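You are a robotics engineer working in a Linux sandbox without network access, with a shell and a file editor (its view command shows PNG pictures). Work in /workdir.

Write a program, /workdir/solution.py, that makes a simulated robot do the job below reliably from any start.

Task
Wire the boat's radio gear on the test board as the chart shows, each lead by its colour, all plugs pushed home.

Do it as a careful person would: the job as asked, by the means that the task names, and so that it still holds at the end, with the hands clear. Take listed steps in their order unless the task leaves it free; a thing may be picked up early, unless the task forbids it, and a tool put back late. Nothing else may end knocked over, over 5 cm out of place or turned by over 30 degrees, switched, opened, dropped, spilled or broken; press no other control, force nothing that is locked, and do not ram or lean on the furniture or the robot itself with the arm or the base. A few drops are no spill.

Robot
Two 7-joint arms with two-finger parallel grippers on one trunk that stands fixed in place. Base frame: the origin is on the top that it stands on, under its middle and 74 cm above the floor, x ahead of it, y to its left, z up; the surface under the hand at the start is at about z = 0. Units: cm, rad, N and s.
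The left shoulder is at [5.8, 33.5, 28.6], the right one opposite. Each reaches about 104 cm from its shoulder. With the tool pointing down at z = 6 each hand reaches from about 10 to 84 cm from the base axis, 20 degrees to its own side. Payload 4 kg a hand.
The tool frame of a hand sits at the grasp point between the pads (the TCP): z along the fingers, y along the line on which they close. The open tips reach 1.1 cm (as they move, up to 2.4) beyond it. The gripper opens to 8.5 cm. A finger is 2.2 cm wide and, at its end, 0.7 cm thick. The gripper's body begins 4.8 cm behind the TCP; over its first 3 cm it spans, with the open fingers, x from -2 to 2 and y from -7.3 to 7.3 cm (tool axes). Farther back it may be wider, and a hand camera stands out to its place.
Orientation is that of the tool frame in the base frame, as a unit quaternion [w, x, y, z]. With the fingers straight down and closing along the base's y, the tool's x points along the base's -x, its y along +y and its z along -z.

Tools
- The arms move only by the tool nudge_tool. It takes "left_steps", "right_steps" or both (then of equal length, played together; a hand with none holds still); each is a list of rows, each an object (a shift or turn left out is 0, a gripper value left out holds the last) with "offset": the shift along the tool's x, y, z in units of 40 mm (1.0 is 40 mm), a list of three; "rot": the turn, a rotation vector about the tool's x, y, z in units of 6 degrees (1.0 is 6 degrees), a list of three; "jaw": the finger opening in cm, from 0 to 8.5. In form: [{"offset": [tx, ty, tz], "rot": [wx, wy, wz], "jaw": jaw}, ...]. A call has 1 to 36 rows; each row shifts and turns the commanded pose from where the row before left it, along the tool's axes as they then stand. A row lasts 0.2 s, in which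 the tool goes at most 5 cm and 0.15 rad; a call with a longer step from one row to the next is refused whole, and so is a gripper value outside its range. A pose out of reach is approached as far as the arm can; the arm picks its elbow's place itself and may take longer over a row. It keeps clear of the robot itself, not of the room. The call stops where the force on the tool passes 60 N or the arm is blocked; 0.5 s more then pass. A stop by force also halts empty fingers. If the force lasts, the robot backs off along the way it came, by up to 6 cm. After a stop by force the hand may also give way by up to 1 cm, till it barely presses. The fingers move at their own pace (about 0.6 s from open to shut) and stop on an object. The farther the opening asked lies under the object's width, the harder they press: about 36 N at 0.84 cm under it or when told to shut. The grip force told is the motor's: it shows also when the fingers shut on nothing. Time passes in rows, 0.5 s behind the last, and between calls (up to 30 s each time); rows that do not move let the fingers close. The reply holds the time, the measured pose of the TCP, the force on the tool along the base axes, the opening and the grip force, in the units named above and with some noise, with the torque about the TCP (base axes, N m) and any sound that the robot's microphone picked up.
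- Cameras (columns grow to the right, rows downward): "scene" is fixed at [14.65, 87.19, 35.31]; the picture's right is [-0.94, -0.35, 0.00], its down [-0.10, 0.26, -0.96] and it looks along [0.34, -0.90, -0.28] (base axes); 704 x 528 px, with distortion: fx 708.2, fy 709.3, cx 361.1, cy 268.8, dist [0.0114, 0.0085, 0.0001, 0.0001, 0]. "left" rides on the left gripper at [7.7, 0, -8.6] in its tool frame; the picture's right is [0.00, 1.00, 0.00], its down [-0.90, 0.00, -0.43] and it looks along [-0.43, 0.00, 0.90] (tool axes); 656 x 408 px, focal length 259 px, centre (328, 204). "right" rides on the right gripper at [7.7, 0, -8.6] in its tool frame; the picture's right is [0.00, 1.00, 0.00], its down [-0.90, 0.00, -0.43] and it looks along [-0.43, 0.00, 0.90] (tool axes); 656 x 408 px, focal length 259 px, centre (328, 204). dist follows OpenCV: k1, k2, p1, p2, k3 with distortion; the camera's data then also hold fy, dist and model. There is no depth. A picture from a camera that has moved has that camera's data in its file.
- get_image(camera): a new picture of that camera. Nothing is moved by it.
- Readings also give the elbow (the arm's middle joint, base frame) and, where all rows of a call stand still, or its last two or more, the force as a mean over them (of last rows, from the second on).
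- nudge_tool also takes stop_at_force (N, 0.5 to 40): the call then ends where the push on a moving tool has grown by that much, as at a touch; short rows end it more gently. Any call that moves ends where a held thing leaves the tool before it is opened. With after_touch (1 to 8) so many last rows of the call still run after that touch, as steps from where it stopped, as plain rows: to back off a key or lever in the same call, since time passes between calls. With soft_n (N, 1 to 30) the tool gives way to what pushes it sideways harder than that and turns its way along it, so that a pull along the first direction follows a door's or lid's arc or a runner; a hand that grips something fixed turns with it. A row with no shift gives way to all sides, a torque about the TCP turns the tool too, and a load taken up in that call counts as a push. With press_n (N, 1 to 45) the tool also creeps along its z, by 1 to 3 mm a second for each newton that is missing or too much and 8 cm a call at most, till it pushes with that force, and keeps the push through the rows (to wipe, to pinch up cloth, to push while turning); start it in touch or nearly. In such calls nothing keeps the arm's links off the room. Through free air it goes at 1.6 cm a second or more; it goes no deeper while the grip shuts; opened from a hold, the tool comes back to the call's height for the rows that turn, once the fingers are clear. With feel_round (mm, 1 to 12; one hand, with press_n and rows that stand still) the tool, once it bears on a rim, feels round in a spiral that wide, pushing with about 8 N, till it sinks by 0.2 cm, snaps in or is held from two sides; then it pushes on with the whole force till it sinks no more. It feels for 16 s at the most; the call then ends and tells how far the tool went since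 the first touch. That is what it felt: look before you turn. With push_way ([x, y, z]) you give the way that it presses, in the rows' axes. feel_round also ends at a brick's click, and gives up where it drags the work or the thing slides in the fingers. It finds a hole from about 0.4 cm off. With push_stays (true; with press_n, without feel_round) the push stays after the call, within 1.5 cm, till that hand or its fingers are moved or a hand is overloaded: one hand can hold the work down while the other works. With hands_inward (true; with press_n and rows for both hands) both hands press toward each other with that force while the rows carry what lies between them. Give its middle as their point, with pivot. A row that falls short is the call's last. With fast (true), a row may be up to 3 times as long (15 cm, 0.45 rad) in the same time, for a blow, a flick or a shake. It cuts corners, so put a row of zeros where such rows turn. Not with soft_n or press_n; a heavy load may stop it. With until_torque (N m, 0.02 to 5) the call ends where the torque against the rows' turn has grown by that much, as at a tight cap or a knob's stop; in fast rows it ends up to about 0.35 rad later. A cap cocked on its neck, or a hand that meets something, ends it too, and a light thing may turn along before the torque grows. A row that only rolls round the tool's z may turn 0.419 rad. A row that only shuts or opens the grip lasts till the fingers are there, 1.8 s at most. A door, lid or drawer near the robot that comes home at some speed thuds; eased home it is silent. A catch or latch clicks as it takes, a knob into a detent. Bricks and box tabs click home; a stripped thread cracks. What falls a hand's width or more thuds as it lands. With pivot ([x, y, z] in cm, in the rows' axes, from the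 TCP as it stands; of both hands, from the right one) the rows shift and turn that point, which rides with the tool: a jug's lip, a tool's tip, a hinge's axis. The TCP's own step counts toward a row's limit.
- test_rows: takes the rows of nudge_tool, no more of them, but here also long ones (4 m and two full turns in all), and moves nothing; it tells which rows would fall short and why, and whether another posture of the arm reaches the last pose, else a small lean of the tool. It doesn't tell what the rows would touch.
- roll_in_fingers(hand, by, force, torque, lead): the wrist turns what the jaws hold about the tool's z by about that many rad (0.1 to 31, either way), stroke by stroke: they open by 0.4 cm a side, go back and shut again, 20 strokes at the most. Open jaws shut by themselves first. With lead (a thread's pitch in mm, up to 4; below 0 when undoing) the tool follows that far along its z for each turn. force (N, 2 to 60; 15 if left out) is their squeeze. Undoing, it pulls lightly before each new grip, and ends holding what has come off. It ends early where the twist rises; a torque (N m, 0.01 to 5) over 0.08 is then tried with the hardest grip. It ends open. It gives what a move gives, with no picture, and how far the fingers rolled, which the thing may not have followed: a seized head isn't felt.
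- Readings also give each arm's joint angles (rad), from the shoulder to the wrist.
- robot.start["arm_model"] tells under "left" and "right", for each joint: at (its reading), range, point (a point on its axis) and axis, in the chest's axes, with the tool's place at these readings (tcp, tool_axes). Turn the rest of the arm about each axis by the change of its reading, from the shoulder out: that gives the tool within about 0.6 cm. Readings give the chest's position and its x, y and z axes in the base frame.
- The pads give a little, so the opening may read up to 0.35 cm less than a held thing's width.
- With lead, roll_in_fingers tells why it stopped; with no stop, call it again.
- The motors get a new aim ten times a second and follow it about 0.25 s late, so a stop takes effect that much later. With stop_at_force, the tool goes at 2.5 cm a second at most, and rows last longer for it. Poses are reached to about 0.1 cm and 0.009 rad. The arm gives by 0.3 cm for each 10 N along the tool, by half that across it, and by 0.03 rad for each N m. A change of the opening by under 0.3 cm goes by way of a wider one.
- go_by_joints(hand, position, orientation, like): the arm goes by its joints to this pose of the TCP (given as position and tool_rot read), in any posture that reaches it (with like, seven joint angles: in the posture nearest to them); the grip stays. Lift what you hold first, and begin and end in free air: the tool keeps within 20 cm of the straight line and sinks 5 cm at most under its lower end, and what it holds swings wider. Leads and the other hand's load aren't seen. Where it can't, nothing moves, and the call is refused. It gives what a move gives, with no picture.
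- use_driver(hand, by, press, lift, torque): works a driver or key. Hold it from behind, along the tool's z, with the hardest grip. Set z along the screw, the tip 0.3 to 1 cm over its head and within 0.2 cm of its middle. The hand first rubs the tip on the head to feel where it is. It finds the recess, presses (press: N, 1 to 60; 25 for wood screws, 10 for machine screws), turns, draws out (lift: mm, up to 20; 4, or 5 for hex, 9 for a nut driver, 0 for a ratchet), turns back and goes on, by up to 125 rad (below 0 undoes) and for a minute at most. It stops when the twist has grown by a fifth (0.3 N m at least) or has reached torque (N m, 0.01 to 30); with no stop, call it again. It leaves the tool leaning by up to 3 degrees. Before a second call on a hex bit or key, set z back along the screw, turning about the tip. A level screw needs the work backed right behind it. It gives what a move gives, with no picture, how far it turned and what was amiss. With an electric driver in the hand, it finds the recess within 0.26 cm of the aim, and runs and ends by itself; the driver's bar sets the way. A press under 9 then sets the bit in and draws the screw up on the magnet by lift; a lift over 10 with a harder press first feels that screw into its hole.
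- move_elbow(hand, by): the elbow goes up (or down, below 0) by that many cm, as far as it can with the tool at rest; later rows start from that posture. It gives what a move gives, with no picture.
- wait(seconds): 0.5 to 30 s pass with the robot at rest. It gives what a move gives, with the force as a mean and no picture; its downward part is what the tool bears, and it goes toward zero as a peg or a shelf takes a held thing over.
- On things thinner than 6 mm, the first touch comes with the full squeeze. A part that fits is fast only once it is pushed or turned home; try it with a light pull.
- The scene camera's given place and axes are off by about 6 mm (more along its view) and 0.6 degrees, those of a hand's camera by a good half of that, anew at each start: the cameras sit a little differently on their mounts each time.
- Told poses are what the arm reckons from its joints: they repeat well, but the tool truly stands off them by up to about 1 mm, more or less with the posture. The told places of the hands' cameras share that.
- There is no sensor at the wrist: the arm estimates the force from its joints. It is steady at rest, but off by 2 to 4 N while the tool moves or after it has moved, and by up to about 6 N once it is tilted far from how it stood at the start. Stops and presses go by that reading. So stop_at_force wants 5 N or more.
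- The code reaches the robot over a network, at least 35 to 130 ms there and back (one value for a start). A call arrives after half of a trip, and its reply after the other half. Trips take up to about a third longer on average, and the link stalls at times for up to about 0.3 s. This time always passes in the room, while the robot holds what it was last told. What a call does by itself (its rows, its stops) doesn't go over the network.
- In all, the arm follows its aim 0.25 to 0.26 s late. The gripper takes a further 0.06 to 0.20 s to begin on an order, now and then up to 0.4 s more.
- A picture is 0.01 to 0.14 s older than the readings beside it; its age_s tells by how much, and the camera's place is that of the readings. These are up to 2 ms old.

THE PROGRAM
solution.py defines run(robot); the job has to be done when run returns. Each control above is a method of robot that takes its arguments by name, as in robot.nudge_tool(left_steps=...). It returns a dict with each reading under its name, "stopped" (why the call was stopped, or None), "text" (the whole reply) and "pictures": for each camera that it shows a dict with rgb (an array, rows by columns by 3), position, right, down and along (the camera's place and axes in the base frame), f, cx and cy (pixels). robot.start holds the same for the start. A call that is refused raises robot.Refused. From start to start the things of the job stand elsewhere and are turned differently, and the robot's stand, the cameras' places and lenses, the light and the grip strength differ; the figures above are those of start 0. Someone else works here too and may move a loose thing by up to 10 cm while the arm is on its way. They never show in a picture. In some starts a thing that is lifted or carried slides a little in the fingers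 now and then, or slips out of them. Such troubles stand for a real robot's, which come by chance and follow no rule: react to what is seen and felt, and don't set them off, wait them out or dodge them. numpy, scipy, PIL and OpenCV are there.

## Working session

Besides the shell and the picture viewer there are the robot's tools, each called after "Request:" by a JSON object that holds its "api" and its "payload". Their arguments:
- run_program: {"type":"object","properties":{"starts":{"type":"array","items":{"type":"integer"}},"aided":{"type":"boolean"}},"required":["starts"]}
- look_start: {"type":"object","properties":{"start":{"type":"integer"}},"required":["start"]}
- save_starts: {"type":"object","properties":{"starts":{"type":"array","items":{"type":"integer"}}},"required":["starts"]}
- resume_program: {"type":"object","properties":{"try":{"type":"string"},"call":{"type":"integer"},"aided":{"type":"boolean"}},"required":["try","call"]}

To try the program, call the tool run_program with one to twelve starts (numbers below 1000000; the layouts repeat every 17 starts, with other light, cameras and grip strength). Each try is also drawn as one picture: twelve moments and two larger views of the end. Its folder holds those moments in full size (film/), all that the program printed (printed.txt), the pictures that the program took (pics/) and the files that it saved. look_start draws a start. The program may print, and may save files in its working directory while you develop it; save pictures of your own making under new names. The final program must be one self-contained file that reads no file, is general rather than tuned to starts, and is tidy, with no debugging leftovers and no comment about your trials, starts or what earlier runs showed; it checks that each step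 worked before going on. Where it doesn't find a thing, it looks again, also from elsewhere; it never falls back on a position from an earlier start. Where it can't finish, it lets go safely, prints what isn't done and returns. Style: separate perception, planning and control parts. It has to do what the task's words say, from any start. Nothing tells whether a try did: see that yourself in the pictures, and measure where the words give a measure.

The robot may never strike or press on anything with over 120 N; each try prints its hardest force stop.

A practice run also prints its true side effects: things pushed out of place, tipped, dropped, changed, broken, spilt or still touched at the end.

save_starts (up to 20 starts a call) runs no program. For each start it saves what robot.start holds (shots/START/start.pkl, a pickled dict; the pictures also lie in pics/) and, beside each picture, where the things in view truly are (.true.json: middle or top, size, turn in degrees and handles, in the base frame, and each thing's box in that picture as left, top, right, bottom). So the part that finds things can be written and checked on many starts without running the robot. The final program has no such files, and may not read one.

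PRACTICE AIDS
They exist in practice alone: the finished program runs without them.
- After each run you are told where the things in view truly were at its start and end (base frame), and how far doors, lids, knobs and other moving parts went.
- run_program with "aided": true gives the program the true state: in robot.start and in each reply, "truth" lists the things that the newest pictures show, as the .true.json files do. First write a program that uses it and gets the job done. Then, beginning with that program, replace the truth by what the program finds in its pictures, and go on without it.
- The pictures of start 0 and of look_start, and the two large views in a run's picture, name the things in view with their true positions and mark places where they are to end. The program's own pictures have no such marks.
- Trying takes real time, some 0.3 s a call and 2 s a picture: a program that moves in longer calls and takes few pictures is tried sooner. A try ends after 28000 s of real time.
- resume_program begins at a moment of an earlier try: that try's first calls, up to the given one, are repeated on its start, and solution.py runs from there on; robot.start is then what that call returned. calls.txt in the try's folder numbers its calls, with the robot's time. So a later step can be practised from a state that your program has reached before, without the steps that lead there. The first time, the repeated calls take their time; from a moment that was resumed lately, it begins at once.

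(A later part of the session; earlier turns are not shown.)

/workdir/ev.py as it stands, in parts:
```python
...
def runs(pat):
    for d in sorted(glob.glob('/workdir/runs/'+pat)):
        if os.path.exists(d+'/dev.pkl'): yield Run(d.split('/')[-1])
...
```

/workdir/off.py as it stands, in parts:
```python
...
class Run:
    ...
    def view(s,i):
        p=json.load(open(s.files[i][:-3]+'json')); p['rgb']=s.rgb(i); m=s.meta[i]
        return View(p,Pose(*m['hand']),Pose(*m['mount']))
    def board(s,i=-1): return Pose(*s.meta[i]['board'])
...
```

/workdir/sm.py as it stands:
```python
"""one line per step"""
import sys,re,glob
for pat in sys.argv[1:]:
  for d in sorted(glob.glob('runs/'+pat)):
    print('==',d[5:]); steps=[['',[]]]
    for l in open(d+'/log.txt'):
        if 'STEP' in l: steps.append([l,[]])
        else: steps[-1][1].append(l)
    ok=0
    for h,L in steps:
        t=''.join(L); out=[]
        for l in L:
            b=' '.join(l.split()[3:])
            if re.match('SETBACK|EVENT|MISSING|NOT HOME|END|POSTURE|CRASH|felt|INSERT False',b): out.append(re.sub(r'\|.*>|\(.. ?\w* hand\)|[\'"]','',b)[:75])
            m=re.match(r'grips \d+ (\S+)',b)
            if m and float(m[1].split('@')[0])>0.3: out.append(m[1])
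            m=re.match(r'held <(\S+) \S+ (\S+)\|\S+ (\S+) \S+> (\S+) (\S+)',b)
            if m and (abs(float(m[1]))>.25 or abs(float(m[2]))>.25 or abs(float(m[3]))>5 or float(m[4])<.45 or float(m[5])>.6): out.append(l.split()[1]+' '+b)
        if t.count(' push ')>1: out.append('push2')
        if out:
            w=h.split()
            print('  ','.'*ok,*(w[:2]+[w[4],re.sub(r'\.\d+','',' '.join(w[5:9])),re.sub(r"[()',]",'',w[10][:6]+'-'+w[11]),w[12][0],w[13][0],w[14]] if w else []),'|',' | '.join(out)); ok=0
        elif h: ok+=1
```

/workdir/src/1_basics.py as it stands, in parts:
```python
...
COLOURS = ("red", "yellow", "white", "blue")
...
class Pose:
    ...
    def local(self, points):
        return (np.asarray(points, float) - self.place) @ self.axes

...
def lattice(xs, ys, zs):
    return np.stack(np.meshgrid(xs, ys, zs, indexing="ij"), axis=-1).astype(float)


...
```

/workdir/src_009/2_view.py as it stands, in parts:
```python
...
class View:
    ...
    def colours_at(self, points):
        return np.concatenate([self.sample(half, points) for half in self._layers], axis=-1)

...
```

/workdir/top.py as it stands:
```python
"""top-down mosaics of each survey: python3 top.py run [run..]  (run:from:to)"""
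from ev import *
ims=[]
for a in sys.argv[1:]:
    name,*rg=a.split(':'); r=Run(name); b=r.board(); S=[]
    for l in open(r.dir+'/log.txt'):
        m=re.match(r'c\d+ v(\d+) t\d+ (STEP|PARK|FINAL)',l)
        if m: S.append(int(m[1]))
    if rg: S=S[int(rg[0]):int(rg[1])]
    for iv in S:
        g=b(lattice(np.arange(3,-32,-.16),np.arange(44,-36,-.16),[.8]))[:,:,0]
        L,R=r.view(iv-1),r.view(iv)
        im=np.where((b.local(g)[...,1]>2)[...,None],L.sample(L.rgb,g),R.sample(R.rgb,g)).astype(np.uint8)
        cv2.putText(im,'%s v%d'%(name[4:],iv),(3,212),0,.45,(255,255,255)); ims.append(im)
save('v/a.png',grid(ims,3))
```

Request:
{"api": "run_program", "payload": {"starts": [46,51,55,57,59,60,61,65,71,82,99,116], "aided": true}}

```text
start 46: the program ran to its end; ended at 492 s after 270 calls; force stops 0; side effects: none; picture: runs/011_start46/film.png
truly, at the start (base frame, cm): red lead middle [24.6, 2.2, 0.3]; red plug middle [34.1, 6.9, 0.7], turned -89.0 degrees; red plug middle [34.3, -2.1, 0.7], turned -89.0 degrees; yellow lead middle [29.2, 17.5, 0.3]; yellow plug middle [38.5, 22.5, 0.7], turned -87.0 degrees; yellow plug middle [39.0, 13.5, 0.7], turned -87.0 degrees; white lead middle [24.9, -16.7, 0.3]; white plug middle [31.2, -6.8, 0.7], turned -64.0 degrees; white plug middle [36.5, -17.6, 0.7], turned -64.0 degrees; blue lead middle [27.2, -27.5, 0.3]; blue plug middle [38.0, -27.1, 0.7], turned -112.0 degrees; blue plug middle [34.6, -35.4, 0.7], turned -112.0 degrees; wiring chart middle [64.5, -3.7, 13.3], turned -89.0 degrees
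truly, at the end (base frame, cm): red lead middle [34.1, 9.0, 1.8]; red plug middle [43.2, 15.0, 3.0], turned -90.0 degrees; red plug middle [43.2, 7.0, 3.0], turned -90.0 degrees; yellow lead middle [33.9, -1.6, 1.6]; yellow plug middle [43.2, 3.5, 3.0], turned -90.0 degrees; yellow plug middle [43.2, -8.0, 3.0], turned -90.0 degrees; white lead middle [34.2, -9.5, 1.4]; white plug middle [43.4, 0.0, 3.0], turned -90.0 degrees; white plug middle [43.4, -19.0, 3.0], turned -90.0 degrees; blue lead middle [34.0, -22.6, 1.5]; blue plug middle [43.4, -15.7, 3.0], turned -90.0 degrees; blue plug middle [43.4, -29.8, 3.0], turned -90.0 degrees; wiring chart middle [64.5, -3.7, 13.3], turned -89.0 degrees; lantern glazing middle [38.0, -52.5, 2.0], turned -90.0 degrees

start 51: the program ran to its end; ended at 492 s after 270 calls; force stops 0; side effects: none; picture: runs/011_start51/film.png
truly, at the start (base frame, cm): red lead middle [29.0, 14.0, 0.3]; red plug middle [38.2, 19.2, 0.7], turned -86.0 degrees; red plug middle [38.9, 10.2, 0.7], turned -86.0 degrees; yellow lead middle [25.7, 31.0, 0.3]; yellow plug middle [35.9, 33.9, 0.7], turned -99.0 degrees; yellow plug middle [34.4, 25.0, 0.7], turned -99.0 degrees; white lead middle [22.5, -4.8, 0.4]; white plug middle [31.5, 3.1, 0.7], turned -78.0 degrees; white plug middle [33.2, -8.4, 0.7], turned -75.0 degrees; blue lead middle [23.6, -12.7, 0.4]; blue plug middle [34.1, -14.6, 0.7], turned -123.0 degrees; blue plug middle [29.6, -21.6, 0.7], turned -123.0 degrees; wiring chart middle [63.7, 17.3, 13.3], turned -91.0 degrees
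truly, at the end (base frame, cm): red lead middle [34.1, 19.0, 1.8]; red plug middle [43.2, 25.0, 3.0], turned -90.0 degrees; red plug middle [43.2, 17.0, 3.0], turned -90.0 degrees; yellow lead middle [33.9, 8.4, 1.6]; yellow plug middle [43.1, 13.5, 3.0], turned -90.0 degrees; yellow plug middle [43.2, 2.0, 3.0], turned -90.0 degrees; white lead middle [34.6, 0.7, 1.4]; white plug middle [43.4, 10.0, 3.0], turned -90.0 degrees; white plug middle [43.4, -9.0, 3.0], turned -90.0 degrees; blue lead middle [34.7, -10.4, 1.9]; blue plug middle [43.4, -5.7, 3.0], turned -90.0 degrees; blue plug middle [43.4, -19.8, 3.0], turned -90.0 degrees; wiring chart middle [63.7, 17.3, 13.3], turned -91.0 degrees; lantern glazing middle [38.0, -42.5, 2.0], turned -90.0 degrees

start 55: the program ran to its end; ended at 486 s after 270 calls; force stops 0; side effects: none; picture: runs/011_start55/film.png
truly, at the start (base frame, cm): red lead middle [27.0, 16.0, 0.3]; red plug middle [37.5, 17.1, 0.7], turned -109.0 degrees; red plug middle [34.6, 8.6, 0.7], turned -109.0 degrees; yellow lead middle [30.8, 27.6, 0.3]; yellow plug middle [40.5, 31.8, 0.7], turned -92.0 degrees; yellow plug middle [40.2, 22.8, 0.7], turned -92.0 degrees; white lead middle [28.3, -4.0, 0.3]; white plug middle [36.8, 4.0, 0.7], turned -78.0 degrees; white plug middle [39.4, -7.7, 0.7], turned -78.0 degrees; blue lead middle [26.4, -24.0, 0.3]; blue plug middle [34.1, -16.5, 0.7], turned -70.0 degrees; blue plug middle [37.2, -24.9, 0.7], turned -70.0 degrees; wiring chart middle [63.3, 9.6, 13.3], turned -90.0 degrees
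truly, at the end (base frame, cm): red lead middle [34.1, 19.0, 1.7]; red plug middle [43.2, 25.0, 3.0], turned -90.0 degrees; red plug middle [43.2, 17.0, 3.0], turned -90.0 degrees; yellow lead middle [33.9, 8.4, 1.5]; yellow plug middle [43.2, 13.5, 3.0], turned -90.0 degrees; yellow plug middle [43.2, 2.0, 3.0], turned -90.0 degrees; white lead middle [34.2, 0.5, 1.4]; white plug middle [43.4, 10.0, 3.0], turned -90.0 degrees; white plug middle [43.4, -9.0, 3.0], turned -90.0 degrees; blue lead middle [34.0, -12.7, 1.5]; blue plug middle [43.4, -5.7, 3.0], turned -90.0 degrees; blue plug middle [43.4, -19.8, 3.0], turned -90.0 degrees; wiring chart middle [63.3, 9.6, 13.3], turned -90.0 degrees; lantern glazing middle [38.0, -42.5, 2.0], turned -90.0 degrees

start 57: the program ran to its end; ended at 447 s after 251 calls; force stops 0; side effects: none; picture: runs/011_start57/film.png
truly, at the start (base frame, cm): red lead middle [24.3, 10.5, 0.3]; red plug middle [34.1, 14.5, 0.7], turned -93.0 degrees; red plug middle [33.6, 5.5, 0.7], turned -93.0 degrees; yellow lead middle [12.5, 11.7, 0.3]; yellow plug middle [20.8, 18.2, 0.7], turned -77.0 degrees; yellow plug middle [22.9, 9.4, 0.7], turned -77.0 degrees; white lead middle [16.4, -4.0, 0.3]; white plug middle [27.8, -1.3, 0.7], turned -108.0 degrees; white plug middle [24.2, -12.8, 0.7], turned -107.0 degrees; blue plug middle [24.4, -19.3, 0.7], turned -120.0 degrees; wiring chart middle [58.6, 2.1, 13.3], turned -91.0 degrees
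truly, at the end (base frame, cm): red lead middle [28.7, 16.0, 1.5]; red plug middle [38.2, 20.0, 3.0], turned -90.0 degrees; red plug middle [38.2, 12.0, 3.0], turned -90.0 degrees; yellow lead middle [28.9, 2.7, 1.5]; yellow plug middle [38.2, 8.5, 3.0], turned -90.0 degrees; yellow plug middle [38.2, -3.0, 3.0], turned -90.0 degrees; white lead middle [29.2, -4.5, 1.4]; white plug middle [38.4, 5.0, 3.0], turned -90.0 degrees; white plug middle [38.4, -14.0, 3.0], turned -90.0 degrees; blue lead middle [29.0, -17.7, 1.5]; blue plug middle [38.4, -10.7, 3.0], turned -90.0 degrees; blue plug middle [38.4, -24.8, 3.0], turned -90.0 degrees; wiring chart middle [58.6, 2.1, 13.3], turned -91.0 degrees; lantern glazing middle [33.0, -47.5, 2.0], turned -90.0 degrees

start 59: the program ran to its end; ended at 516 s after 272 calls; force stops 0; side effects: none; picture: runs/011_start59/film.png
truly, at the start (base frame, cm): red lead middle [25.9, 13.4, 0.3]; red plug middle [34.9, 18.9, 0.7], turned -84.0 degrees; red plug middle [35.9, 9.9, 0.7], turned -84.0 degrees; yellow lead middle [29.7, 28.3, 0.3]; yellow plug middle [38.3, 34.4, 0.7], turned -80.0 degrees; yellow plug middle [39.9, 25.6, 0.7], turned -80.0 degrees; white lead middle [18.7, -1.5, 0.3]; white plug middle [27.8, 5.8, 0.7], turned -82.0 degrees; white plug middle [29.4, -6.1, 0.7], turned -82.0 degrees; blue lead middle [22.5, -19.7, 0.3]; blue plug middle [29.3, -11.3, 0.7], turned -63.0 degrees; blue plug middle [33.4, -19.3, 0.7], turned -63.0 degrees; wiring chart middle [63.5, 5.1, 13.3], turned -92.0 degrees; lantern glazing middle [38.0, -42.5, 2.0], turned -90.0 degrees
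truly, at the end (base frame, cm): red lead middle [34.1, 19.0, 1.7]; red plug middle [43.2, 25.0, 3.0], turned -90.0 degrees; red plug middle [43.2, 17.0, 3.0], turned -90.0 degrees; yellow lead middle [33.9, 8.4, 1.5]; yellow plug middle [43.2, 13.5, 3.0], turned -90.0 degrees; yellow plug middle [43.2, 2.0, 3.0], turned -90.0 degrees; white lead middle [34.2, 0.5, 1.4]; white plug middle [43.4, 10.0, 3.0], turned -90.0 degrees; white plug middle [43.4, -9.0, 3.0], turned -90.0 degrees; blue lead middle [34.0, -12.7, 1.5]; blue plug middle [43.4, -5.7, 3.0], turned -90.0 degrees; blue plug middle [43.4, -19.8, 3.0], turned -90.0 degrees; wiring chart middle [63.5, 5.1, 13.3], turned -92.0 degrees; lantern glazing middle [38.0, -42.5, 2.0], turned -90.0 degrees

start 60: the program ran to its end; ended at 492 s after 270 calls; force stops 0; side effects: none; picture: runs/011_start60/film.png
truly, at the start (base frame, cm): red lead middle [23.6, -1.5, 0.6]; red plug middle [27.7, 8.7, 0.7], turned -46.0 degrees; red plug middle [33.4, 1.7, 0.7], turned -45.0 degrees; yellow lead middle [22.9, 20.9, 0.3]; yellow plug middle [31.9, 26.4, 0.7], turned -84.0 degrees; yellow plug middle [32.9, 17.5, 0.7], turned -84.0 degrees; white lead middle [21.8, -7.6, 0.3]; white plug middle [33.5, -8.6, 0.7], turned -125.0 degrees; white plug middle [26.4, -18.3, 0.7], turned -126.0 degrees; blue lead middle [20.3, -33.0, 0.3]; blue plug middle [29.9, -28.1, 0.7], turned -87.0 degrees; blue plug middle [30.3, -37.1, 0.7], turned -87.0 degrees; wiring chart middle [59.4, -0.8, 13.3], turned -91.0 degrees
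truly, at the end (base frame, cm): red lead middle [29.1, 9.0, 1.8]; red plug middle [38.2, 15.0, 3.0], turned -90.0 degrees; red plug middle [38.2, 7.0, 3.0], turned -90.0 degrees; yellow lead middle [28.9, -1.6, 1.6]; yellow plug middle [38.2, 3.5, 3.0], turned -90.0 degrees; yellow plug middle [38.2, -8.0, 3.0], turned -90.0 degrees; white lead middle [29.2, -9.5, 1.4]; white plug middle [38.4, 0.0, 3.0], turned -90.0 degrees; white plug middle [38.4, -19.0, 3.0], turned -90.0 degrees; blue lead middle [29.0, -22.6, 1.5]; blue plug middle [38.4, -15.7, 3.0], turned -90.0 degrees; blue plug middle [38.4, -29.8, 3.0], turned -90.0 degrees; wiring chart middle [59.4, -0.8, 13.3], turned -91.0 degrees; lantern glazing middle [33.0, -52.5, 2.0], turned -90.0 degrees

start 61: the program ran to its end; ended at 567 s after 310 calls; force stops 0; side effects: none; picture: runs/011_start61/film.png
truly, at the start (base frame, cm): red lead middle [26.7, 12.4, 0.3]; red plug middle [36.9, 15.2, 0.7], turned -100.0 degrees; red plug middle [35.4, 6.3, 0.7], turned -100.0 degrees; yellow lead middle [29.0, 27.3, 0.3]; yellow plug middle [39.3, 29.7, 0.7], turned -102.0 degrees; yellow plug middle [37.5, 20.9, 0.7], turned -102.0 degrees; white lead middle [26.6, -8.1, 0.3]; white plug middle [34.7, 0.4, 0.7], turned -75.0 degrees; white plug middle [37.8, -11.2, 0.7], turned -75.0 degrees; blue lead middle [19.8, -14.4, 0.4]; blue plug middle [29.2, -9.0, 0.7], turned -84.0 degrees; blue plug middle [30.0, -18.0, 0.7], turned -84.0 degrees; wiring chart middle [64.6, -0.3, 13.3], turned -90.0 degrees; lantern glazing middle [38.0, -47.5, 2.0], turned -90.0 degrees
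truly, at the end (base frame, cm): red lead middle [34.1, 14.0, 1.9]; red plug middle [43.2, 20.0, 3.0], turned -90.0 degrees; red plug middle [43.2, 12.0, 3.0], turned -90.0 degrees; yellow lead middle [33.9, 3.4, 1.6]; yellow plug middle [43.2, 8.5, 3.0], turned -90.0 degrees; yellow plug middle [43.2, -3.0, 3.0], turned -90.0 degrees; white lead middle [34.2, -4.5, 1.5]; white plug middle [43.4, 5.0, 3.0], turned -90.0 degrees; white plug middle [43.4, -14.0, 3.0], turned -90.0 degrees; blue lead middle [34.0, -17.7, 1.4]; blue plug middle [43.4, -10.7, 3.0], turned -90.0 degrees; blue plug middle [43.4, -24.8, 3.0], turned -90.0 degrees; wiring chart middle [64.6, -0.3, 13.3], turned -90.0 degrees; lantern glazing middle [38.0, -47.5, 2.0], turned -90.0 degrees

start 65: the program ran to its end; ended at 482 s after 270 calls; force stops 0; side effects: none; picture: runs/011_start65/film.png
truly, at the start (base frame, cm): red lead middle [27.9, 18.4, 0.4]; red plug middle [38.5, 17.7, 0.7], turned -118.0 degrees; red plug middle [34.1, 9.8, 0.7], turned -119.0 degrees; yellow lead middle [28.6, 25.2, 0.4]; yellow plug middle [35.1, 33.5, 0.7], turned -62.0 degrees; yellow plug middle [39.3, 25.5, 0.7], turned -64.0 degrees; white lead middle [26.3, -2.3, 0.3]; white plug middle [36.7, 3.1, 0.7], turned -93.0 degrees; white plug middle [35.9, -8.9, 0.7], turned -93.0 degrees; blue lead middle [27.5, -17.8, 0.3]; blue plug middle [36.9, -12.4, 0.7], turned -85.0 degrees; blue plug middle [37.7, -21.4, 0.7], turned -85.0 degrees; wiring chart middle [64.0, 0.2, 13.3], turned -90.0 degrees
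truly, at the end (base frame, cm): red lead middle [36.6, 16.6, 2.2]; red plug middle [43.1, 24.9, 3.0], turned -87.0 degrees; red plug middle [43.2, 17.0, 3.0], turned -90.0 degrees; yellow lead middle [36.0, 11.1, 2.6]; yellow plug middle [43.2, 13.5, 3.0], turned -90.0 degrees; yellow plug middle [43.2, 2.1, 3.0], turned -91.0 degrees; white lead middle [34.2, 0.5, 1.4]; white plug middle [43.4, 10.0, 3.0], turned -90.0 degrees; white plug middle [43.4, -9.0, 3.0], turned -90.0 degrees; blue lead middle [34.0, -12.6, 1.5]; blue plug middle [43.4, -5.7, 3.0], turned -90.0 degrees; blue plug middle [43.4, -19.8, 3.0], turned -90.0 degrees; wiring chart middle [64.0, 0.2, 13.3], turned -90.0 degrees; lantern glazing middle [38.0, -42.5, 2.0], turned -90.0 degrees

start 71: the program ran to its end; ended at 454 s after 253 calls; force stops 0; side effects: none; picture: runs/011_start71/film.png
truly, at the start (base frame, cm): red lead middle [29.0, 29.5, 0.3]; red plug middle [39.5, 33.0, 0.7], turned -95.0 degrees; red plug middle [37.3, 22.2, 0.7], turned -106.0 degrees; yellow lead middle [28.3, 34.4, 0.4]; yellow plug middle [37.2, 38.6, 0.7], turned -92.0 degrees; yellow plug middle [38.6, 31.4, 0.7], turned -85.0 degrees; white lead middle [28.1, 5.7, 0.3]; white plug middle [39.7, 7.1, 0.7], turned -114.0 degrees; white plug middle [34.8, -3.9, 0.7], turned -114.0 degrees; blue lead middle [21.2, -16.3, 0.3]; blue plug middle [30.7, -11.1, 0.7], turned -86.0 degrees; blue plug middle [31.3, -20.1, 0.7], turned -86.0 degrees; wiring chart middle [63.2, 13.2, 13.3], turned -90.0 degrees
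truly, at the end (base frame, cm): red lead middle [33.7, 26.0, 1.5]; red plug middle [43.2, 30.0, 3.0], turned -90.0 degrees; red plug middle [43.2, 22.0, 3.0], turned -90.0 degrees; yellow lead middle [33.9, 12.7, 1.5]; yellow plug middle [43.2, 18.5, 3.0], turned -90.0 degrees; yellow plug middle [43.2, 7.0, 3.0], turned -90.0 degrees; white lead middle [34.2, 5.5, 1.4]; white plug middle [43.4, 15.0, 3.0], turned -90.0 degrees; white plug middle [43.4, -4.0, 3.0], turned -90.0 degrees; blue lead middle [34.0, -7.6, 1.5]; blue plug middle [43.4, -0.7, 3.0], turned -90.0 degrees; blue plug middle [43.4, -14.8, 3.0], turned -90.0 degrees; wiring chart middle [63.2, 13.2, 13.3], turned -90.0 degrees; lantern glazing middle [38.0, -37.5, 2.0], turned -90.0 degrees

start 82: the program ran to its end; ended at 486 s after 272 calls; force stops 0; side effects: none; picture: runs/011_start82/film.png
truly, at the start (base frame, cm): red lead middle [27.9, 18.4, 0.4]; red plug middle [38.5, 17.7, 0.7], turned -118.0 degrees; red plug middle [34.1, 9.8, 0.7], turned -119.0 degrees; yellow lead middle [28.6, 25.2, 0.4]; yellow plug middle [35.1, 33.5, 0.7], turned -62.0 degrees; yellow plug middle [39.3, 25.5, 0.7], turned -64.0 degrees; white lead middle [26.3, -2.3, 0.3]; white plug middle [36.7, 3.1, 0.7], turned -93.0 degrees; white plug middle [35.9, -8.9, 0.7], turned -93.0 degrees; blue lead middle [27.5, -17.8, 0.3]; blue plug middle [36.9, -12.4, 0.7], turned -85.0 degrees; blue plug middle [37.7, -21.4, 0.7], turned -85.0 degrees; wiring chart middle [64.0, 0.2, 13.3], turned -90.0 degrees
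truly, at the end (base frame, cm): red lead middle [36.7, 16.5, 2.3]; red plug middle [43.1, 24.9, 3.0], turned -87.0 degrees; red plug middle [43.2, 17.0, 3.0], turned -90.0 degrees; yellow lead middle [36.0, 11.1, 2.7]; yellow plug middle [43.2, 13.5, 3.0], turned -90.0 degrees; yellow plug middle [43.2, 2.1, 3.0], turned -91.0 degrees; white lead middle [34.2, 0.5, 1.4]; white plug middle [43.4, 10.0, 3.0], turned -90.0 degrees; white plug middle [43.4, -9.0, 3.0], turned -90.0 degrees; blue lead middle [34.0, -12.6, 1.5]; blue plug middle [43.4, -5.7, 3.0], turned -90.0 degrees; blue plug middle [43.4, -19.8, 3.0], turned -90.0 degrees; wiring chart middle [64.0, 0.2, 13.3], turned -90.0 degrees; lantern glazing middle [38.0, -42.5, 2.0], turned -90.0 degrees

start 99: the program ran to its end; ended at 520 s after 292 calls; force stops 0; side effects: none; picture: runs/011_start99/film.png
truly, at the start (base frame, cm): red lead middle [27.9, 18.4, 0.4]; red plug middle [38.5, 17.7, 0.7], turned -118.0 degrees; red plug middle [34.1, 9.8, 0.7], turned -119.0 degrees; yellow lead middle [28.6, 25.2, 0.4]; yellow plug middle [35.1, 33.5, 0.7], turned -62.0 degrees; yellow plug middle [39.3, 25.5, 0.7], turned -64.0 degrees; white lead middle [26.3, -2.3, 0.3]; white plug middle [36.7, 3.1, 0.7], turned -93.0 degrees; white plug middle [35.9, -8.9, 0.7], turned -93.0 degrees; blue lead middle [27.5, -17.8, 0.3]; blue plug middle [36.9, -12.5, 0.7], turned -85.0 degrees; blue plug middle [37.6, -21.4, 0.7], turned -85.0 degrees; wiring chart middle [64.0, 0.2, 13.3], turned -90.0 degrees; lantern glazing middle [38.0, -42.5, 2.0], turned -90.0 degrees
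truly, at the end (base frame, cm): red lead middle [36.7, 16.4, 2.3]; red plug middle [43.1, 24.9, 3.0], turned -87.0 degrees; red plug middle [43.2, 17.0, 3.0], turned -90.0 degrees; yellow lead middle [36.1, 11.0, 2.7]; yellow plug middle [43.1, 13.5, 3.0], turned -90.0 degrees; yellow plug middle [43.2, 2.0, 3.0], turned -91.0 degrees; white lead middle [34.2, 0.5, 1.4]; white plug middle [43.4, 10.0, 3.0], turned -90.0 degrees; white plug middle [43.4, -9.0, 3.0], turned -89.0 degrees; blue lead middle [34.0, -12.7, 1.6]; blue plug middle [43.4, -5.7, 3.0], turned -90.0 degrees; blue plug middle [43.4, -19.8, 3.0], turned -90.0 degrees; wiring chart middle [64.0, 0.2, 13.3], turned -90.0 degrees; lantern glazing middle [38.0, -42.5, 2.0], turned -90.0 degrees

start 116: the program ran to its end; ended at 471 s after 270 calls; force stops 0; side effects: none; picture: runs/011_start116/film.png
truly, at the start (base frame, cm): red lead middle [27.9, 18.4, 0.4]; red plug middle [38.5, 17.7, 0.7], turned -118.0 degrees; red plug middle [34.1, 9.8, 0.7], turned -119.0 degrees; yellow lead middle [28.6, 25.2, 0.4]; yellow plug middle [35.1, 33.5, 0.7], turned -62.0 degrees; yellow plug middle [39.3, 25.5, 0.7], turned -64.0 degrees; white lead middle [26.3, -2.3, 0.3]; white plug middle [36.7, 3.1, 0.7], turned -93.0 degrees; white plug middle [35.9, -8.9, 0.7], turned -93.0 degrees; blue lead middle [27.5, -17.8, 0.3]; blue plug middle [36.9, -12.5, 0.7], turned -85.0 degrees; blue plug middle [37.6, -21.4, 0.7], turned -85.0 degrees; wiring chart middle [64.0, 0.2, 13.3], turned -90.0 degrees
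truly, at the end (base frame, cm): red lead middle [36.7, 16.3, 2.3]; red plug middle [43.2, 24.9, 3.0], turned -87.0 degrees; red plug middle [43.2, 17.0, 3.0], turned -90.0 degrees; yellow lead middle [36.0, 10.9, 2.7]; yellow plug middle [43.2, 13.5, 3.1], turned -90.0 degrees; yellow plug middle [43.2, 2.0, 3.0], turned -92.0 degrees; white lead middle [34.2, 0.5, 1.4]; white plug middle [43.4, 10.0, 3.0], turned -90.0 degrees; white plug middle [43.4, -9.0, 3.0], turned -89.0 degrees; blue lead middle [34.0, -12.7, 1.5]; blue plug middle [43.4, -5.7, 3.0], turned -90.0 degrees; blue plug middle [43.4, -19.8, 3.0], turned -90.0 degrees; wiring chart middle [64.0, 0.2, 13.3], turned -90.0 degrees; lantern glazing middle [38.0, -42.5, 2.0], turned -90.0 degrees
```

```bash
cd /workdir && python3 sm.py '011*' | grep -v "F 0 | END real" | cut -c1-220; python3 top.py 011_start51:0:1 010_start53:0:1 011_start71:0:1 010_start41:0:1 011_start60:0:1 011_start61:0:1 010_start45:0:1 011_start46:0:1 010_start47:0:1 011_start99:0:1 010_start49:0:1 010_start56:0:1
```

```text
== 011_start116
   ....... c191 v55 yellow <33 27 1|66 -1 CONT-MOTOR r F 0 | EVENT right right hand out of reach, approached as far as the arm can: row 
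== 011_start46
== 011_start51
== 011_start55
== 011_start57
   ..... c149 v44 yellow <26 13 0|23 4 MOTO-IN r F 0 | 0.35@0.1/2.2/z2.5/r0.0
== 011_start59
== 011_start60
   .... c122 v37 white <33 -8 0|-37 1 CONT-SIGNAL r F 0 | v41 held <0.16 -0.00 0.12|-0.4 6.7 0.1> 0.71 0.61
   .. c191 v55 yellow <30 12 0|55 -1 CONT-MOTOR r F 0 | v59 held <0.07 0.00 0.00|0.2 -6.1 -0.0> 0.97 0.55
    c214 v61 blue <29 -28 0|-1 -4 RECE-CH1 l F 0 | EVENT left left hand out of reach, approached as far as the arm can: row 4 
    c237 v67 blue <30 -36 0|-54 -1 SERV-IN r F -6 | END real 619.77 cpu 28.56
== 011_start61
   ....... c185 v53 blue <29 -8 0|37 -3 RECE-CH1 l F 0 | 0.55@-0.3/2.2/z2.9/r0.0 | v57 held <0.17 0.08 0.10|-0.0 -6.5 -0.0> 1.00 0.59
== 011_start65
== 011_start71
   .... c132 v39 yellow <38 31 0|8 -6 MOTO-IN l F 0 | 1.44@-2.7/1.4/z2.5/r5.5
    c151 v44 yellow <34 28 0|-4 5 MOTO-IN r F 0 | EVENT right right hand out of reach, approached as far as the arm can: row 
== 011_start82
   ....... c193 v55 yellow <33 27 0|64 0 CONT-MOTOR r F 0 | EVENT right right hand out of reach, approached as far as the arm can: row 
== 011_start99
   .... c122 v37 white <36 3 0|-3 2 CONT-SIGNAL l F 0 | v41 held <0.04 0.02 -0.03|-0.1 -1.9 0.0> 0.42 0.17
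    c145 v43 white <36 -8 0|-29 6 RECE-CH2 l F 0 | v47 held <0.08 0.06 0.05|-0.0 -2.9 0.0> 0.30 0.26
```

View /workdir/v/a.png

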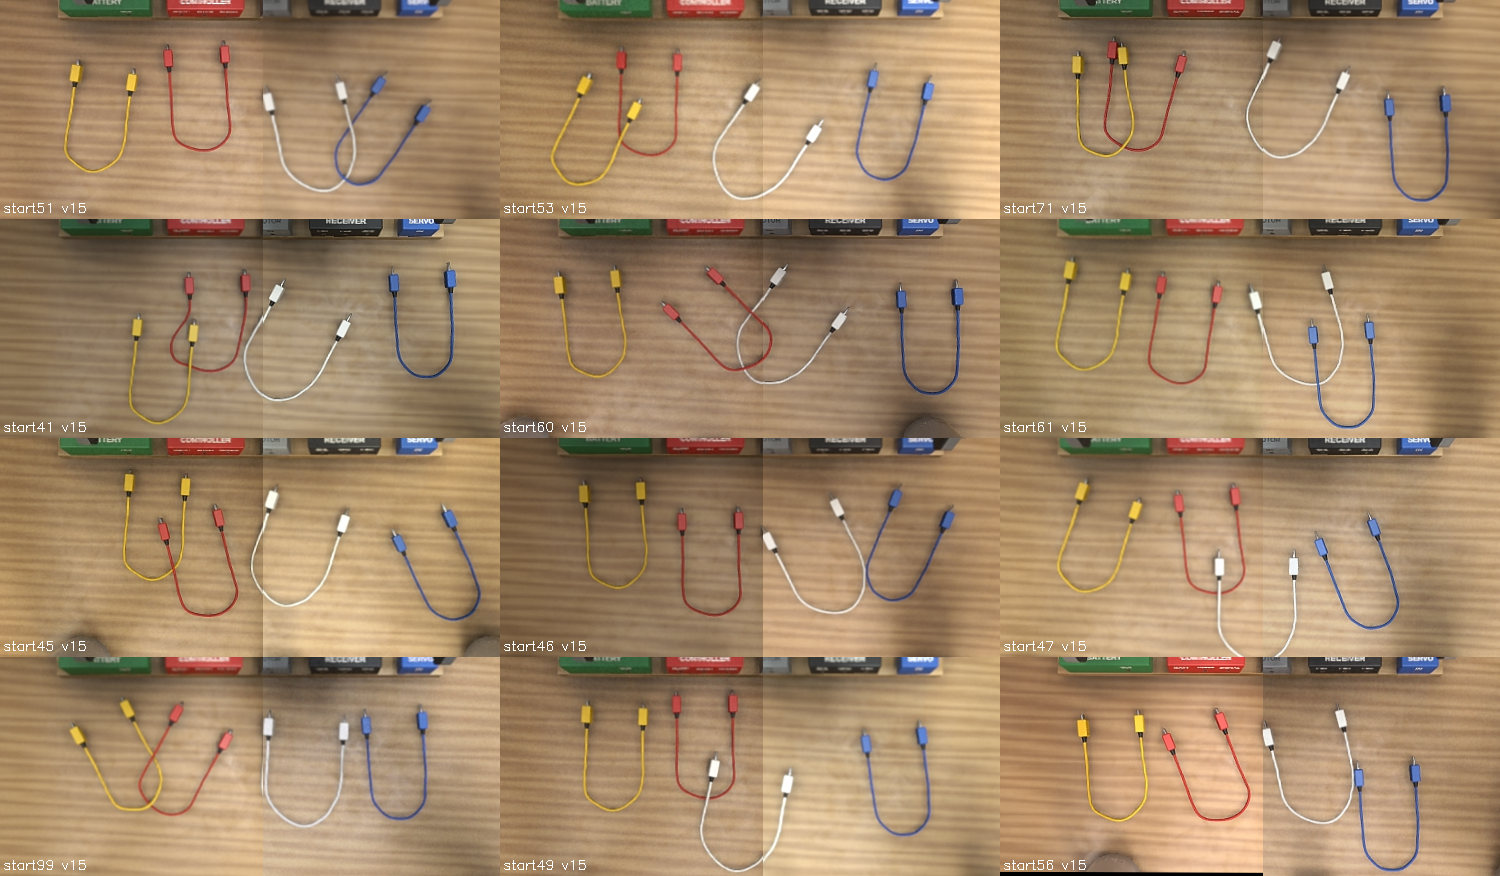

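```bash
cd /workdir && cat > dist.py <<'E'
from ev import *
for pat in sys.argv[1:]:
  for r in runs(pat):
    steps=[(int(m[1]),m[2]) for l in open(r.dir+'/log.txt') if (m:=re.match(r'c\d+ v(\d+) t\d+ STEP (\w+)',l))]
    last={}
    for i,m in enumerate(r.meta):
        cur=[s for s in steps if s[0]<i][-1:] or [(0,None)]
        for c in COLOURS:
            P=[np.array(t['centre']) for t in m['truth'] or [] if t['name']==c+' plug']
            if c in last and P and (c!=cur[0][1] or i-cur[0][0]<=3):
                d=[min(np.linalg.norm(p-q) for q in last[c]) for p in P]
                if max(d)>1.2: print(r.dir[-12:],'v',i,c,np.round(d,1),'during',cur[0]); last.pop(c)
            elif c==cur[0][1]: last.pop(c,None)
            if len(P)==2: last[c]=P
E
python3 dist.py '00[89]*' '01*' | head -50; grep -l "left the tool\|thud" runs/0[01]*/moves.txt; grep -h "heard" runs/01*/moves.txt | sed 's/.*heard/heard/' | cut -c1-30 | sort | uniq -c
```

```text
/008_start10 v 32 blue [4.2 0. ] during (28, 'white')
/008_start10 v 44 red [1.4 0. ] during (40, 'yellow')
s/008_start5 v 37 red [1.6 0. ] during (33, 'yellow')
s/008_start6 v 36 yellow [0.  3.8] during (32, 'red')
s/008_start6 v 37 yellow [0.  2.2] during (32, 'red')
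s/008_start7 v 26 yellow [0.1 1.6] during (22, 'red')
s/008_start7 v 27 yellow [0.  1.5] during (22, 'red')
s/008_start7 v 33 yellow [0.  1.7] during (28, 'red')
s/008_start7 v 62 red [3.3 0. ] during (58, 'yellow')
s/008_start9 v 104 yellow [0.  3.5] during (100, 'red')
s/008_start9 v 110 yellow [0.  2.8] during (105, 'red')
/009_start11 v 33 red [4. 0.] during (29, 'yellow')
/009_start11 v 40 red [2.9 0. ] during (36, 'yellow')
/009_start11 v 41 red [1.8 0.1] during (36, 'yellow')
/009_start13 v 33 white [4.3 0. ] during (29, 'red')
/009_start13 v 40 white [6.4 0.1] during (36, 'red')
/009_start13 v 45 white [2.2 0. ] during (41, 'red')
/009_start13 v 50 white [10.8  0.2] during (46, 'red')
/009_start14 v 40 red [3.5 3.5] during (36, 'yellow')
/009_start14 v 41 red [1.  1.2] during (36, 'yellow')
/009_start14 v 112 white [13.7  0.1] during (108, 'red')
/009_start14 v 128 white [5.3 0. ] during (124, 'red')
/009_start15 v 33 white [2. 0.] during (29, 'red')
/009_start15 v 40 white [3.2 0. ] during (36, 'red')
/009_start15 v 41 white [2.5 0. ] during (36, 'red')
/009_start16 v 26 yellow [0.7 4.6] during (22, 'red')
/009_start18 v 40 yellow [3.1 0. ] during (36, 'red')
/009_start18 v 41 yellow [1.3 0. ] during (36, 'red')
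/009_start23 v 26 yellow [0.  4.2] during (22, 'red')
/009_start23 v 27 yellow [0. 2.] during (22, 'red')
/009_start25 v 40 red [3.1 0. ] during (36, 'yellow')
/009_start26 v 47 red [5. 0.] during (43, 'yellow')
/010_start43 v 70 blue [0.  1.6] during (67, 'blue')
/010_start45 v 36 red [4.6 0.5] during (32, 'yellow')
/010_start47 v 29 white [3.7 0. ] during (25, 'red')
/010_start47 v 35 white [3.2 0.1] during (31, 'red')
/010_start47 v 36 white [2.1 0. ] during (31, 'red')
/010_start47 v 41 white [2.9 0. ] during (37, 'yellow')
/010_start47 v 65 yellow [3.1 0. ] during (61, 'white')
/010_start48 v 24 red [3.8 0.3] during (20, 'yellow')
/010_start49 v 35 white [5.1 0. ] during (31, 'red')
/010_start49 v 36 white [2.2 0. ] during (31, 'red')
/010_start49 v 41 white [1.8 0. ] during (37, 'yellow')
/010_start49 v 53 white [1.2 0. ] during (49, 'yellow')
011_start116 v 24 red [3.6 0.3] during (20, 'yellow')
/011_start51 v 47 blue [2.  0.3] during (43, 'white')
/011_start57 v 30 yellow [0.1 4.1] during (26, 'red')
/011_start57 v 31 yellow [0.3 2. ] during (26, 'red')
/011_start65 v 24 red [3.8 0.3] during (20, 'yellow')
/011_start82 v 24 red [3.9 0.4] during (20, 'yellow')
runs/007_start0/moves.txt
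runs/008_start9/moves.txt
runs/009_start13/moves.txt
runs/009_start14/moves.txt
runs/009_start18/moves.txt
      2 heard: snap
      7 heard: snap stopped in row 15 
     28 heard: snap stopped in row 16 
     40 heard: snap stopped in row 17 
     21 heard: snap stopped in row 18 
     19 heard: snap stopped in row 19 
     43 heard: snap stopped in row 20 
     32 heard: snap stopped in row 21 
```

```bash
cd /workdir && cat > cr.py <<'E'
from ev import *
def find_crossings(view, board):
    step=0.1
    grid=board(lattice(np.arange(-32,-1,step),np.arange(-38,48,step),[0.45]))[:,:,0]
    plan=view.colours_at(grid)[...,:4].copy()
    thick=ndimage.maximum_filter(ndimage.uniform_filter(plan.sum(axis=2),11)>0.75,9)
    through=np.zeros_like(plan)
    for a in np.radians(np.arange(0,180,7.5)):
        k=np.zeros((33,33),np.float32)
        for r in np.linspace(7,15,9): k[round(16+r*np.cos(a)),round(16+r*np.sin(a))]+=1/9
        through=np.maximum(through,np.sqrt(np.maximum(cv2.filter2D(plan,-1,k)*cv2.filter2D(plan,-1,k[::-1,::-1].copy()),0)))
    out=[]
    for a,b in itertools.combinations(range(4),2):
        both=ndimage.gaussian_filter(through[...,a]*through[...,b],1)**.5
        for i,j in np.argwhere((both==ndimage.maximum_filter(both,25))&(both>0.25)):
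            out.append((a,b,board.local(grid[i,j]),both[i,j],plan[i,j,a]/through[i,j,a],plan[i,j,b]/through[i,j,b],np.linalg.norm(grid[i,j]-view.camera.place)))
    return out
R=sorted([r for p in sys.argv[1:] for r in runs(p)],key=lambda r:int(r.dir.split('start')[1])%17)
for r in R:
    iv=[int(m[1]) for l in open(r.dir+'/log.txt') if (m:=re.match(r'c\d+ v(\d+) t\d+ STEP',l))][0]
    o=[]
    for k,side in ((iv-1,1),(iv,-1)):
        o+=['%s%s(%d,%d) %.2f %+.2f'%(COLOURS[a][0],COLOURS[b][0],p[0],p[1],s,u-v) for a,b,p,s,u,v,d in find_crossings(r.view(k),r.board()) if (p[1]-2)*side>-3]
    n=int(r.dir.split('start')[1])
    if o: print(n%17,n,' | '.join(o))
E
time python3 cr.py '00[789]*' '01*'
```

```text
0 0 wb(-25,-11) 0.49 -1.08 | wb(-17,-12) 0.47 +1.02 | wb(-15,-24) 0.32 -1.41 | wb(-10,-16) 0.32 -1.45
0 51 wb(-25,-11) 0.39 -0.73 | wb(-15,-24) 0.34 -1.69 | wb(-10,-16) 0.29 -1.78
1 1 wb(-11,-18) 0.26 -1.32 | wb(-11,-27) 0.36 -1.55
1 18 wb(-11,-18) 0.27 -1.41 | wb(-11,-27) 0.32 -1.63
1 52 wb(-11,-18) 0.26 -1.36 | wb(-11,-27) 0.38 -1.54
2 2 ry(-18,24) 0.87 -1.00 | wb(-11,-24) 0.32 -1.45 | wb(-9,-15) 0.25 -1.59
2 53 ry(-18,24) 0.84 -0.99 | wb(-11,-24) 0.32 -1.63 | wb(-9,-15) 0.26 -1.51
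3 3 ry(-20,24) 0.71 -1.13 | wb(-15,-27) 0.26 +0.00 | wb(-13,-18) 0.35 -1.70 | wb(-12,-27) 0.34 -1.81
3 54 ry(-20,24) 0.88 -1.03 | wb(-20,-27) 0.27 -1.03 | wb(-13,-18) 0.31 -1.32 | wb(-12,-27) 0.33 -1.72
3 71 ry(-20,24) 0.88 -1.04 | wb(-13,-18) 0.34 -1.59 | wb(-13,-27) 0.36 -1.65
4 4 wb(-10,-18) 0.30 -1.51 | wb(-9,-28) 0.27 +0.00 | wb(-7,-27) 0.39 -1.54
4 55 wb(-10,-18) 0.31 -1.53 | wb(-9,-28) 0.25 +0.00 | wb(-6,-27) 0.40 -1.62
5 5 wb(-16,-13) 0.49 -1.25 | wb(-15,-22) 0.40 -1.70
5 56 wb(-16,-13) 0.43 -1.16 | wb(-15,-22) 0.29 -1.67
6 6 ry(-20,11) 0.86 -1.09 | wb(-19,-24) 0.38 -1.59 | wb(-15,-16) 0.34 -1.65
6 23 ry(-20,11) 0.79 -1.07 | wb(-21,-23) 0.25 +0.00 | wb(-19,-24) 0.36 -1.45 | wb(-15,-16) 0.33 -1.53
6 57 ry(-20,11) 0.82 -1.06 | wb(-19,-24) 0.41 -1.56 | wb(-15,-16) 0.37 -1.59
7 7 ry(-20,13) 0.85 -1.01 | wb(-6,-19) 0.26 -1.61 | wb(-6,-28) 0.32 -1.42
7 41 ry(-20,13) 0.85 -1.06 | wb(-6,-28) 0.28 -1.58
8 8 wb(-15,-13) 0.30 -1.32 | wb(-10,-21) 0.31 -1.60
8 25 wb(-15,-12) 0.30 -1.55 | wb(-10,-21) 0.34 -1.51
8 59 wb(-15,-13) 0.38 -1.38 | wb(-10,-21) 0.38 -1.62
9 9 rw(-20,4) 0.78 +1.02 | rw(-11,3) 0.84 +0.98 | rw(-20,4) 0.70 +1.00 | rw(-12,3) 0.87 +0.97 | wb(-24,-23) 0.26 -0.27 | wb(-9,-20) 0.30 -1.66 | wb(-8,-29) 0.34 -1.72
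9 26 rw(-20,4) 0.78 +0.88 | rw(-11,3) 0.87 +0.61 | rw(-20,4) 0.80 +0.68 | rw(-11,3) 0.91 +0.86 | wb(-11,-29) 0.25 +0.00 | wb(-9,-20) 0.35 -1.59 | wb(-8,-29) 0.34 -1.54
9 43 rw(-20,4) 0.72 +0.97 | rw(-11,3) 0.85 +0.84 | rw(-20,4) 0.69 +0.82 | rw(-11,3) 0.85 +0.81 | wb(-11,-29) 0.26 +0.00 | wb(-9,-20) 0.31 -1.57 | wb(-8,-29) 0.38 -1.66
9 60 rw(-20,4) 0.79 +0.87 | rw(-11,3) 0.85 +0.71 | rw(-20,4) 0.79 +0.74 | rw(-11,3) 0.89 +1.00 | wb(-9,-20) 0.29 -1.70 | wb(-8,-29) 0.33 -1.50
10 10 wb(-23,-6) 0.52 -1.53 | wb(-15,-5) 0.26 -1.61 | wb(-9,3) 0.26 -0.74
10 44 wb(-23,-6) 0.48 -1.57 | wb(-15,-5) 0.29 -1.46 | wb(-14,-15) 0.27 -1.75
10 61 wb(-23,-6) 0.50 -1.15
11 11 ry(-17,16) 0.89 +1.01 | wb(-13,-20) 0.30 -1.58 | wb(-11,-29) 0.27 +0.00 | wb(-9,-28) 0.41 -1.61
11 45 ry(-17,16) 0.91 +1.00 | wb(-13,-20) 0.30 -1.59 | wb(-11,-29) 0.26 +0.00 | wb(-9,-28) 0.38 -1.56
12 12 wb(-17,-14) 0.27 -1.02
12 46 wb(-9,-28) 0.27 -1.52 | wb(-6,-19) 0.27 -1.53
13 13 rw(-21,9) 0.70 -1.09 | wb(-14,-6) 0.28 -1.35 | wb(-10,-15) 0.31 -1.42
13 47 rw(-21,8) 0.74 -1.00
14 14 ry(-20,20) 0.87 -0.68 | ry(-12,19) 0.83 +1.01 | wb(-7,-14) 0.26 -1.42 | wb(-6,-23) 0.32 -1.62
14 48 ry(-20,20) 0.90 -0.60 | ry(-12,19) 0.89 +1.01 | wb(-8,-23) 0.25 +0.00 | wb(-6,-23) 0.32 -1.58
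14 116 ry(-20,20) 0.90 -0.77 | ry(-12,19) 0.89 +1.00 | wb(-6,-23) 0.26 -1.49
14 65 ry(-20,20) 0.89 -0.72 | ry(-12,19) 0.87 +1.02 | wb(-6,-23) 0.29 -1.48
14 82 ry(-20,20) 0.90 -0.69 | ry(-12,19) 0.88 +1.01 | wb(-6,-23) 0.28 -1.44
14 99 ry(-20,20) 0.82 -0.22 | ry(-12,19) 0.72 +0.99 | wb(-7,-14) 0.32 -1.53 | wb(-6,-23) 0.34 -1.51
15 15 rw(-19,10) 0.82 -1.05 | wb(-10,-14) 0.27 -1.50 | wb(-9,-23) 0.37 -1.76
15 49 rw(-19,10) 0.80 -1.06 | wb(-10,-14) 0.28 -1.64 | wb(-9,-23) 0.34 -1.71
16 16 ry(-24,11) 0.90 -0.90 | wb(-15,-26) 0.25 +0.00 | wb(-13,-27) 0.30 -1.55
16 50 ry(-24,11) 0.80 -1.07 | wb(-13,-27) 0.29 -1.59
real	2m29.454s
user	2m28.630s
sys	0m0.739s
```

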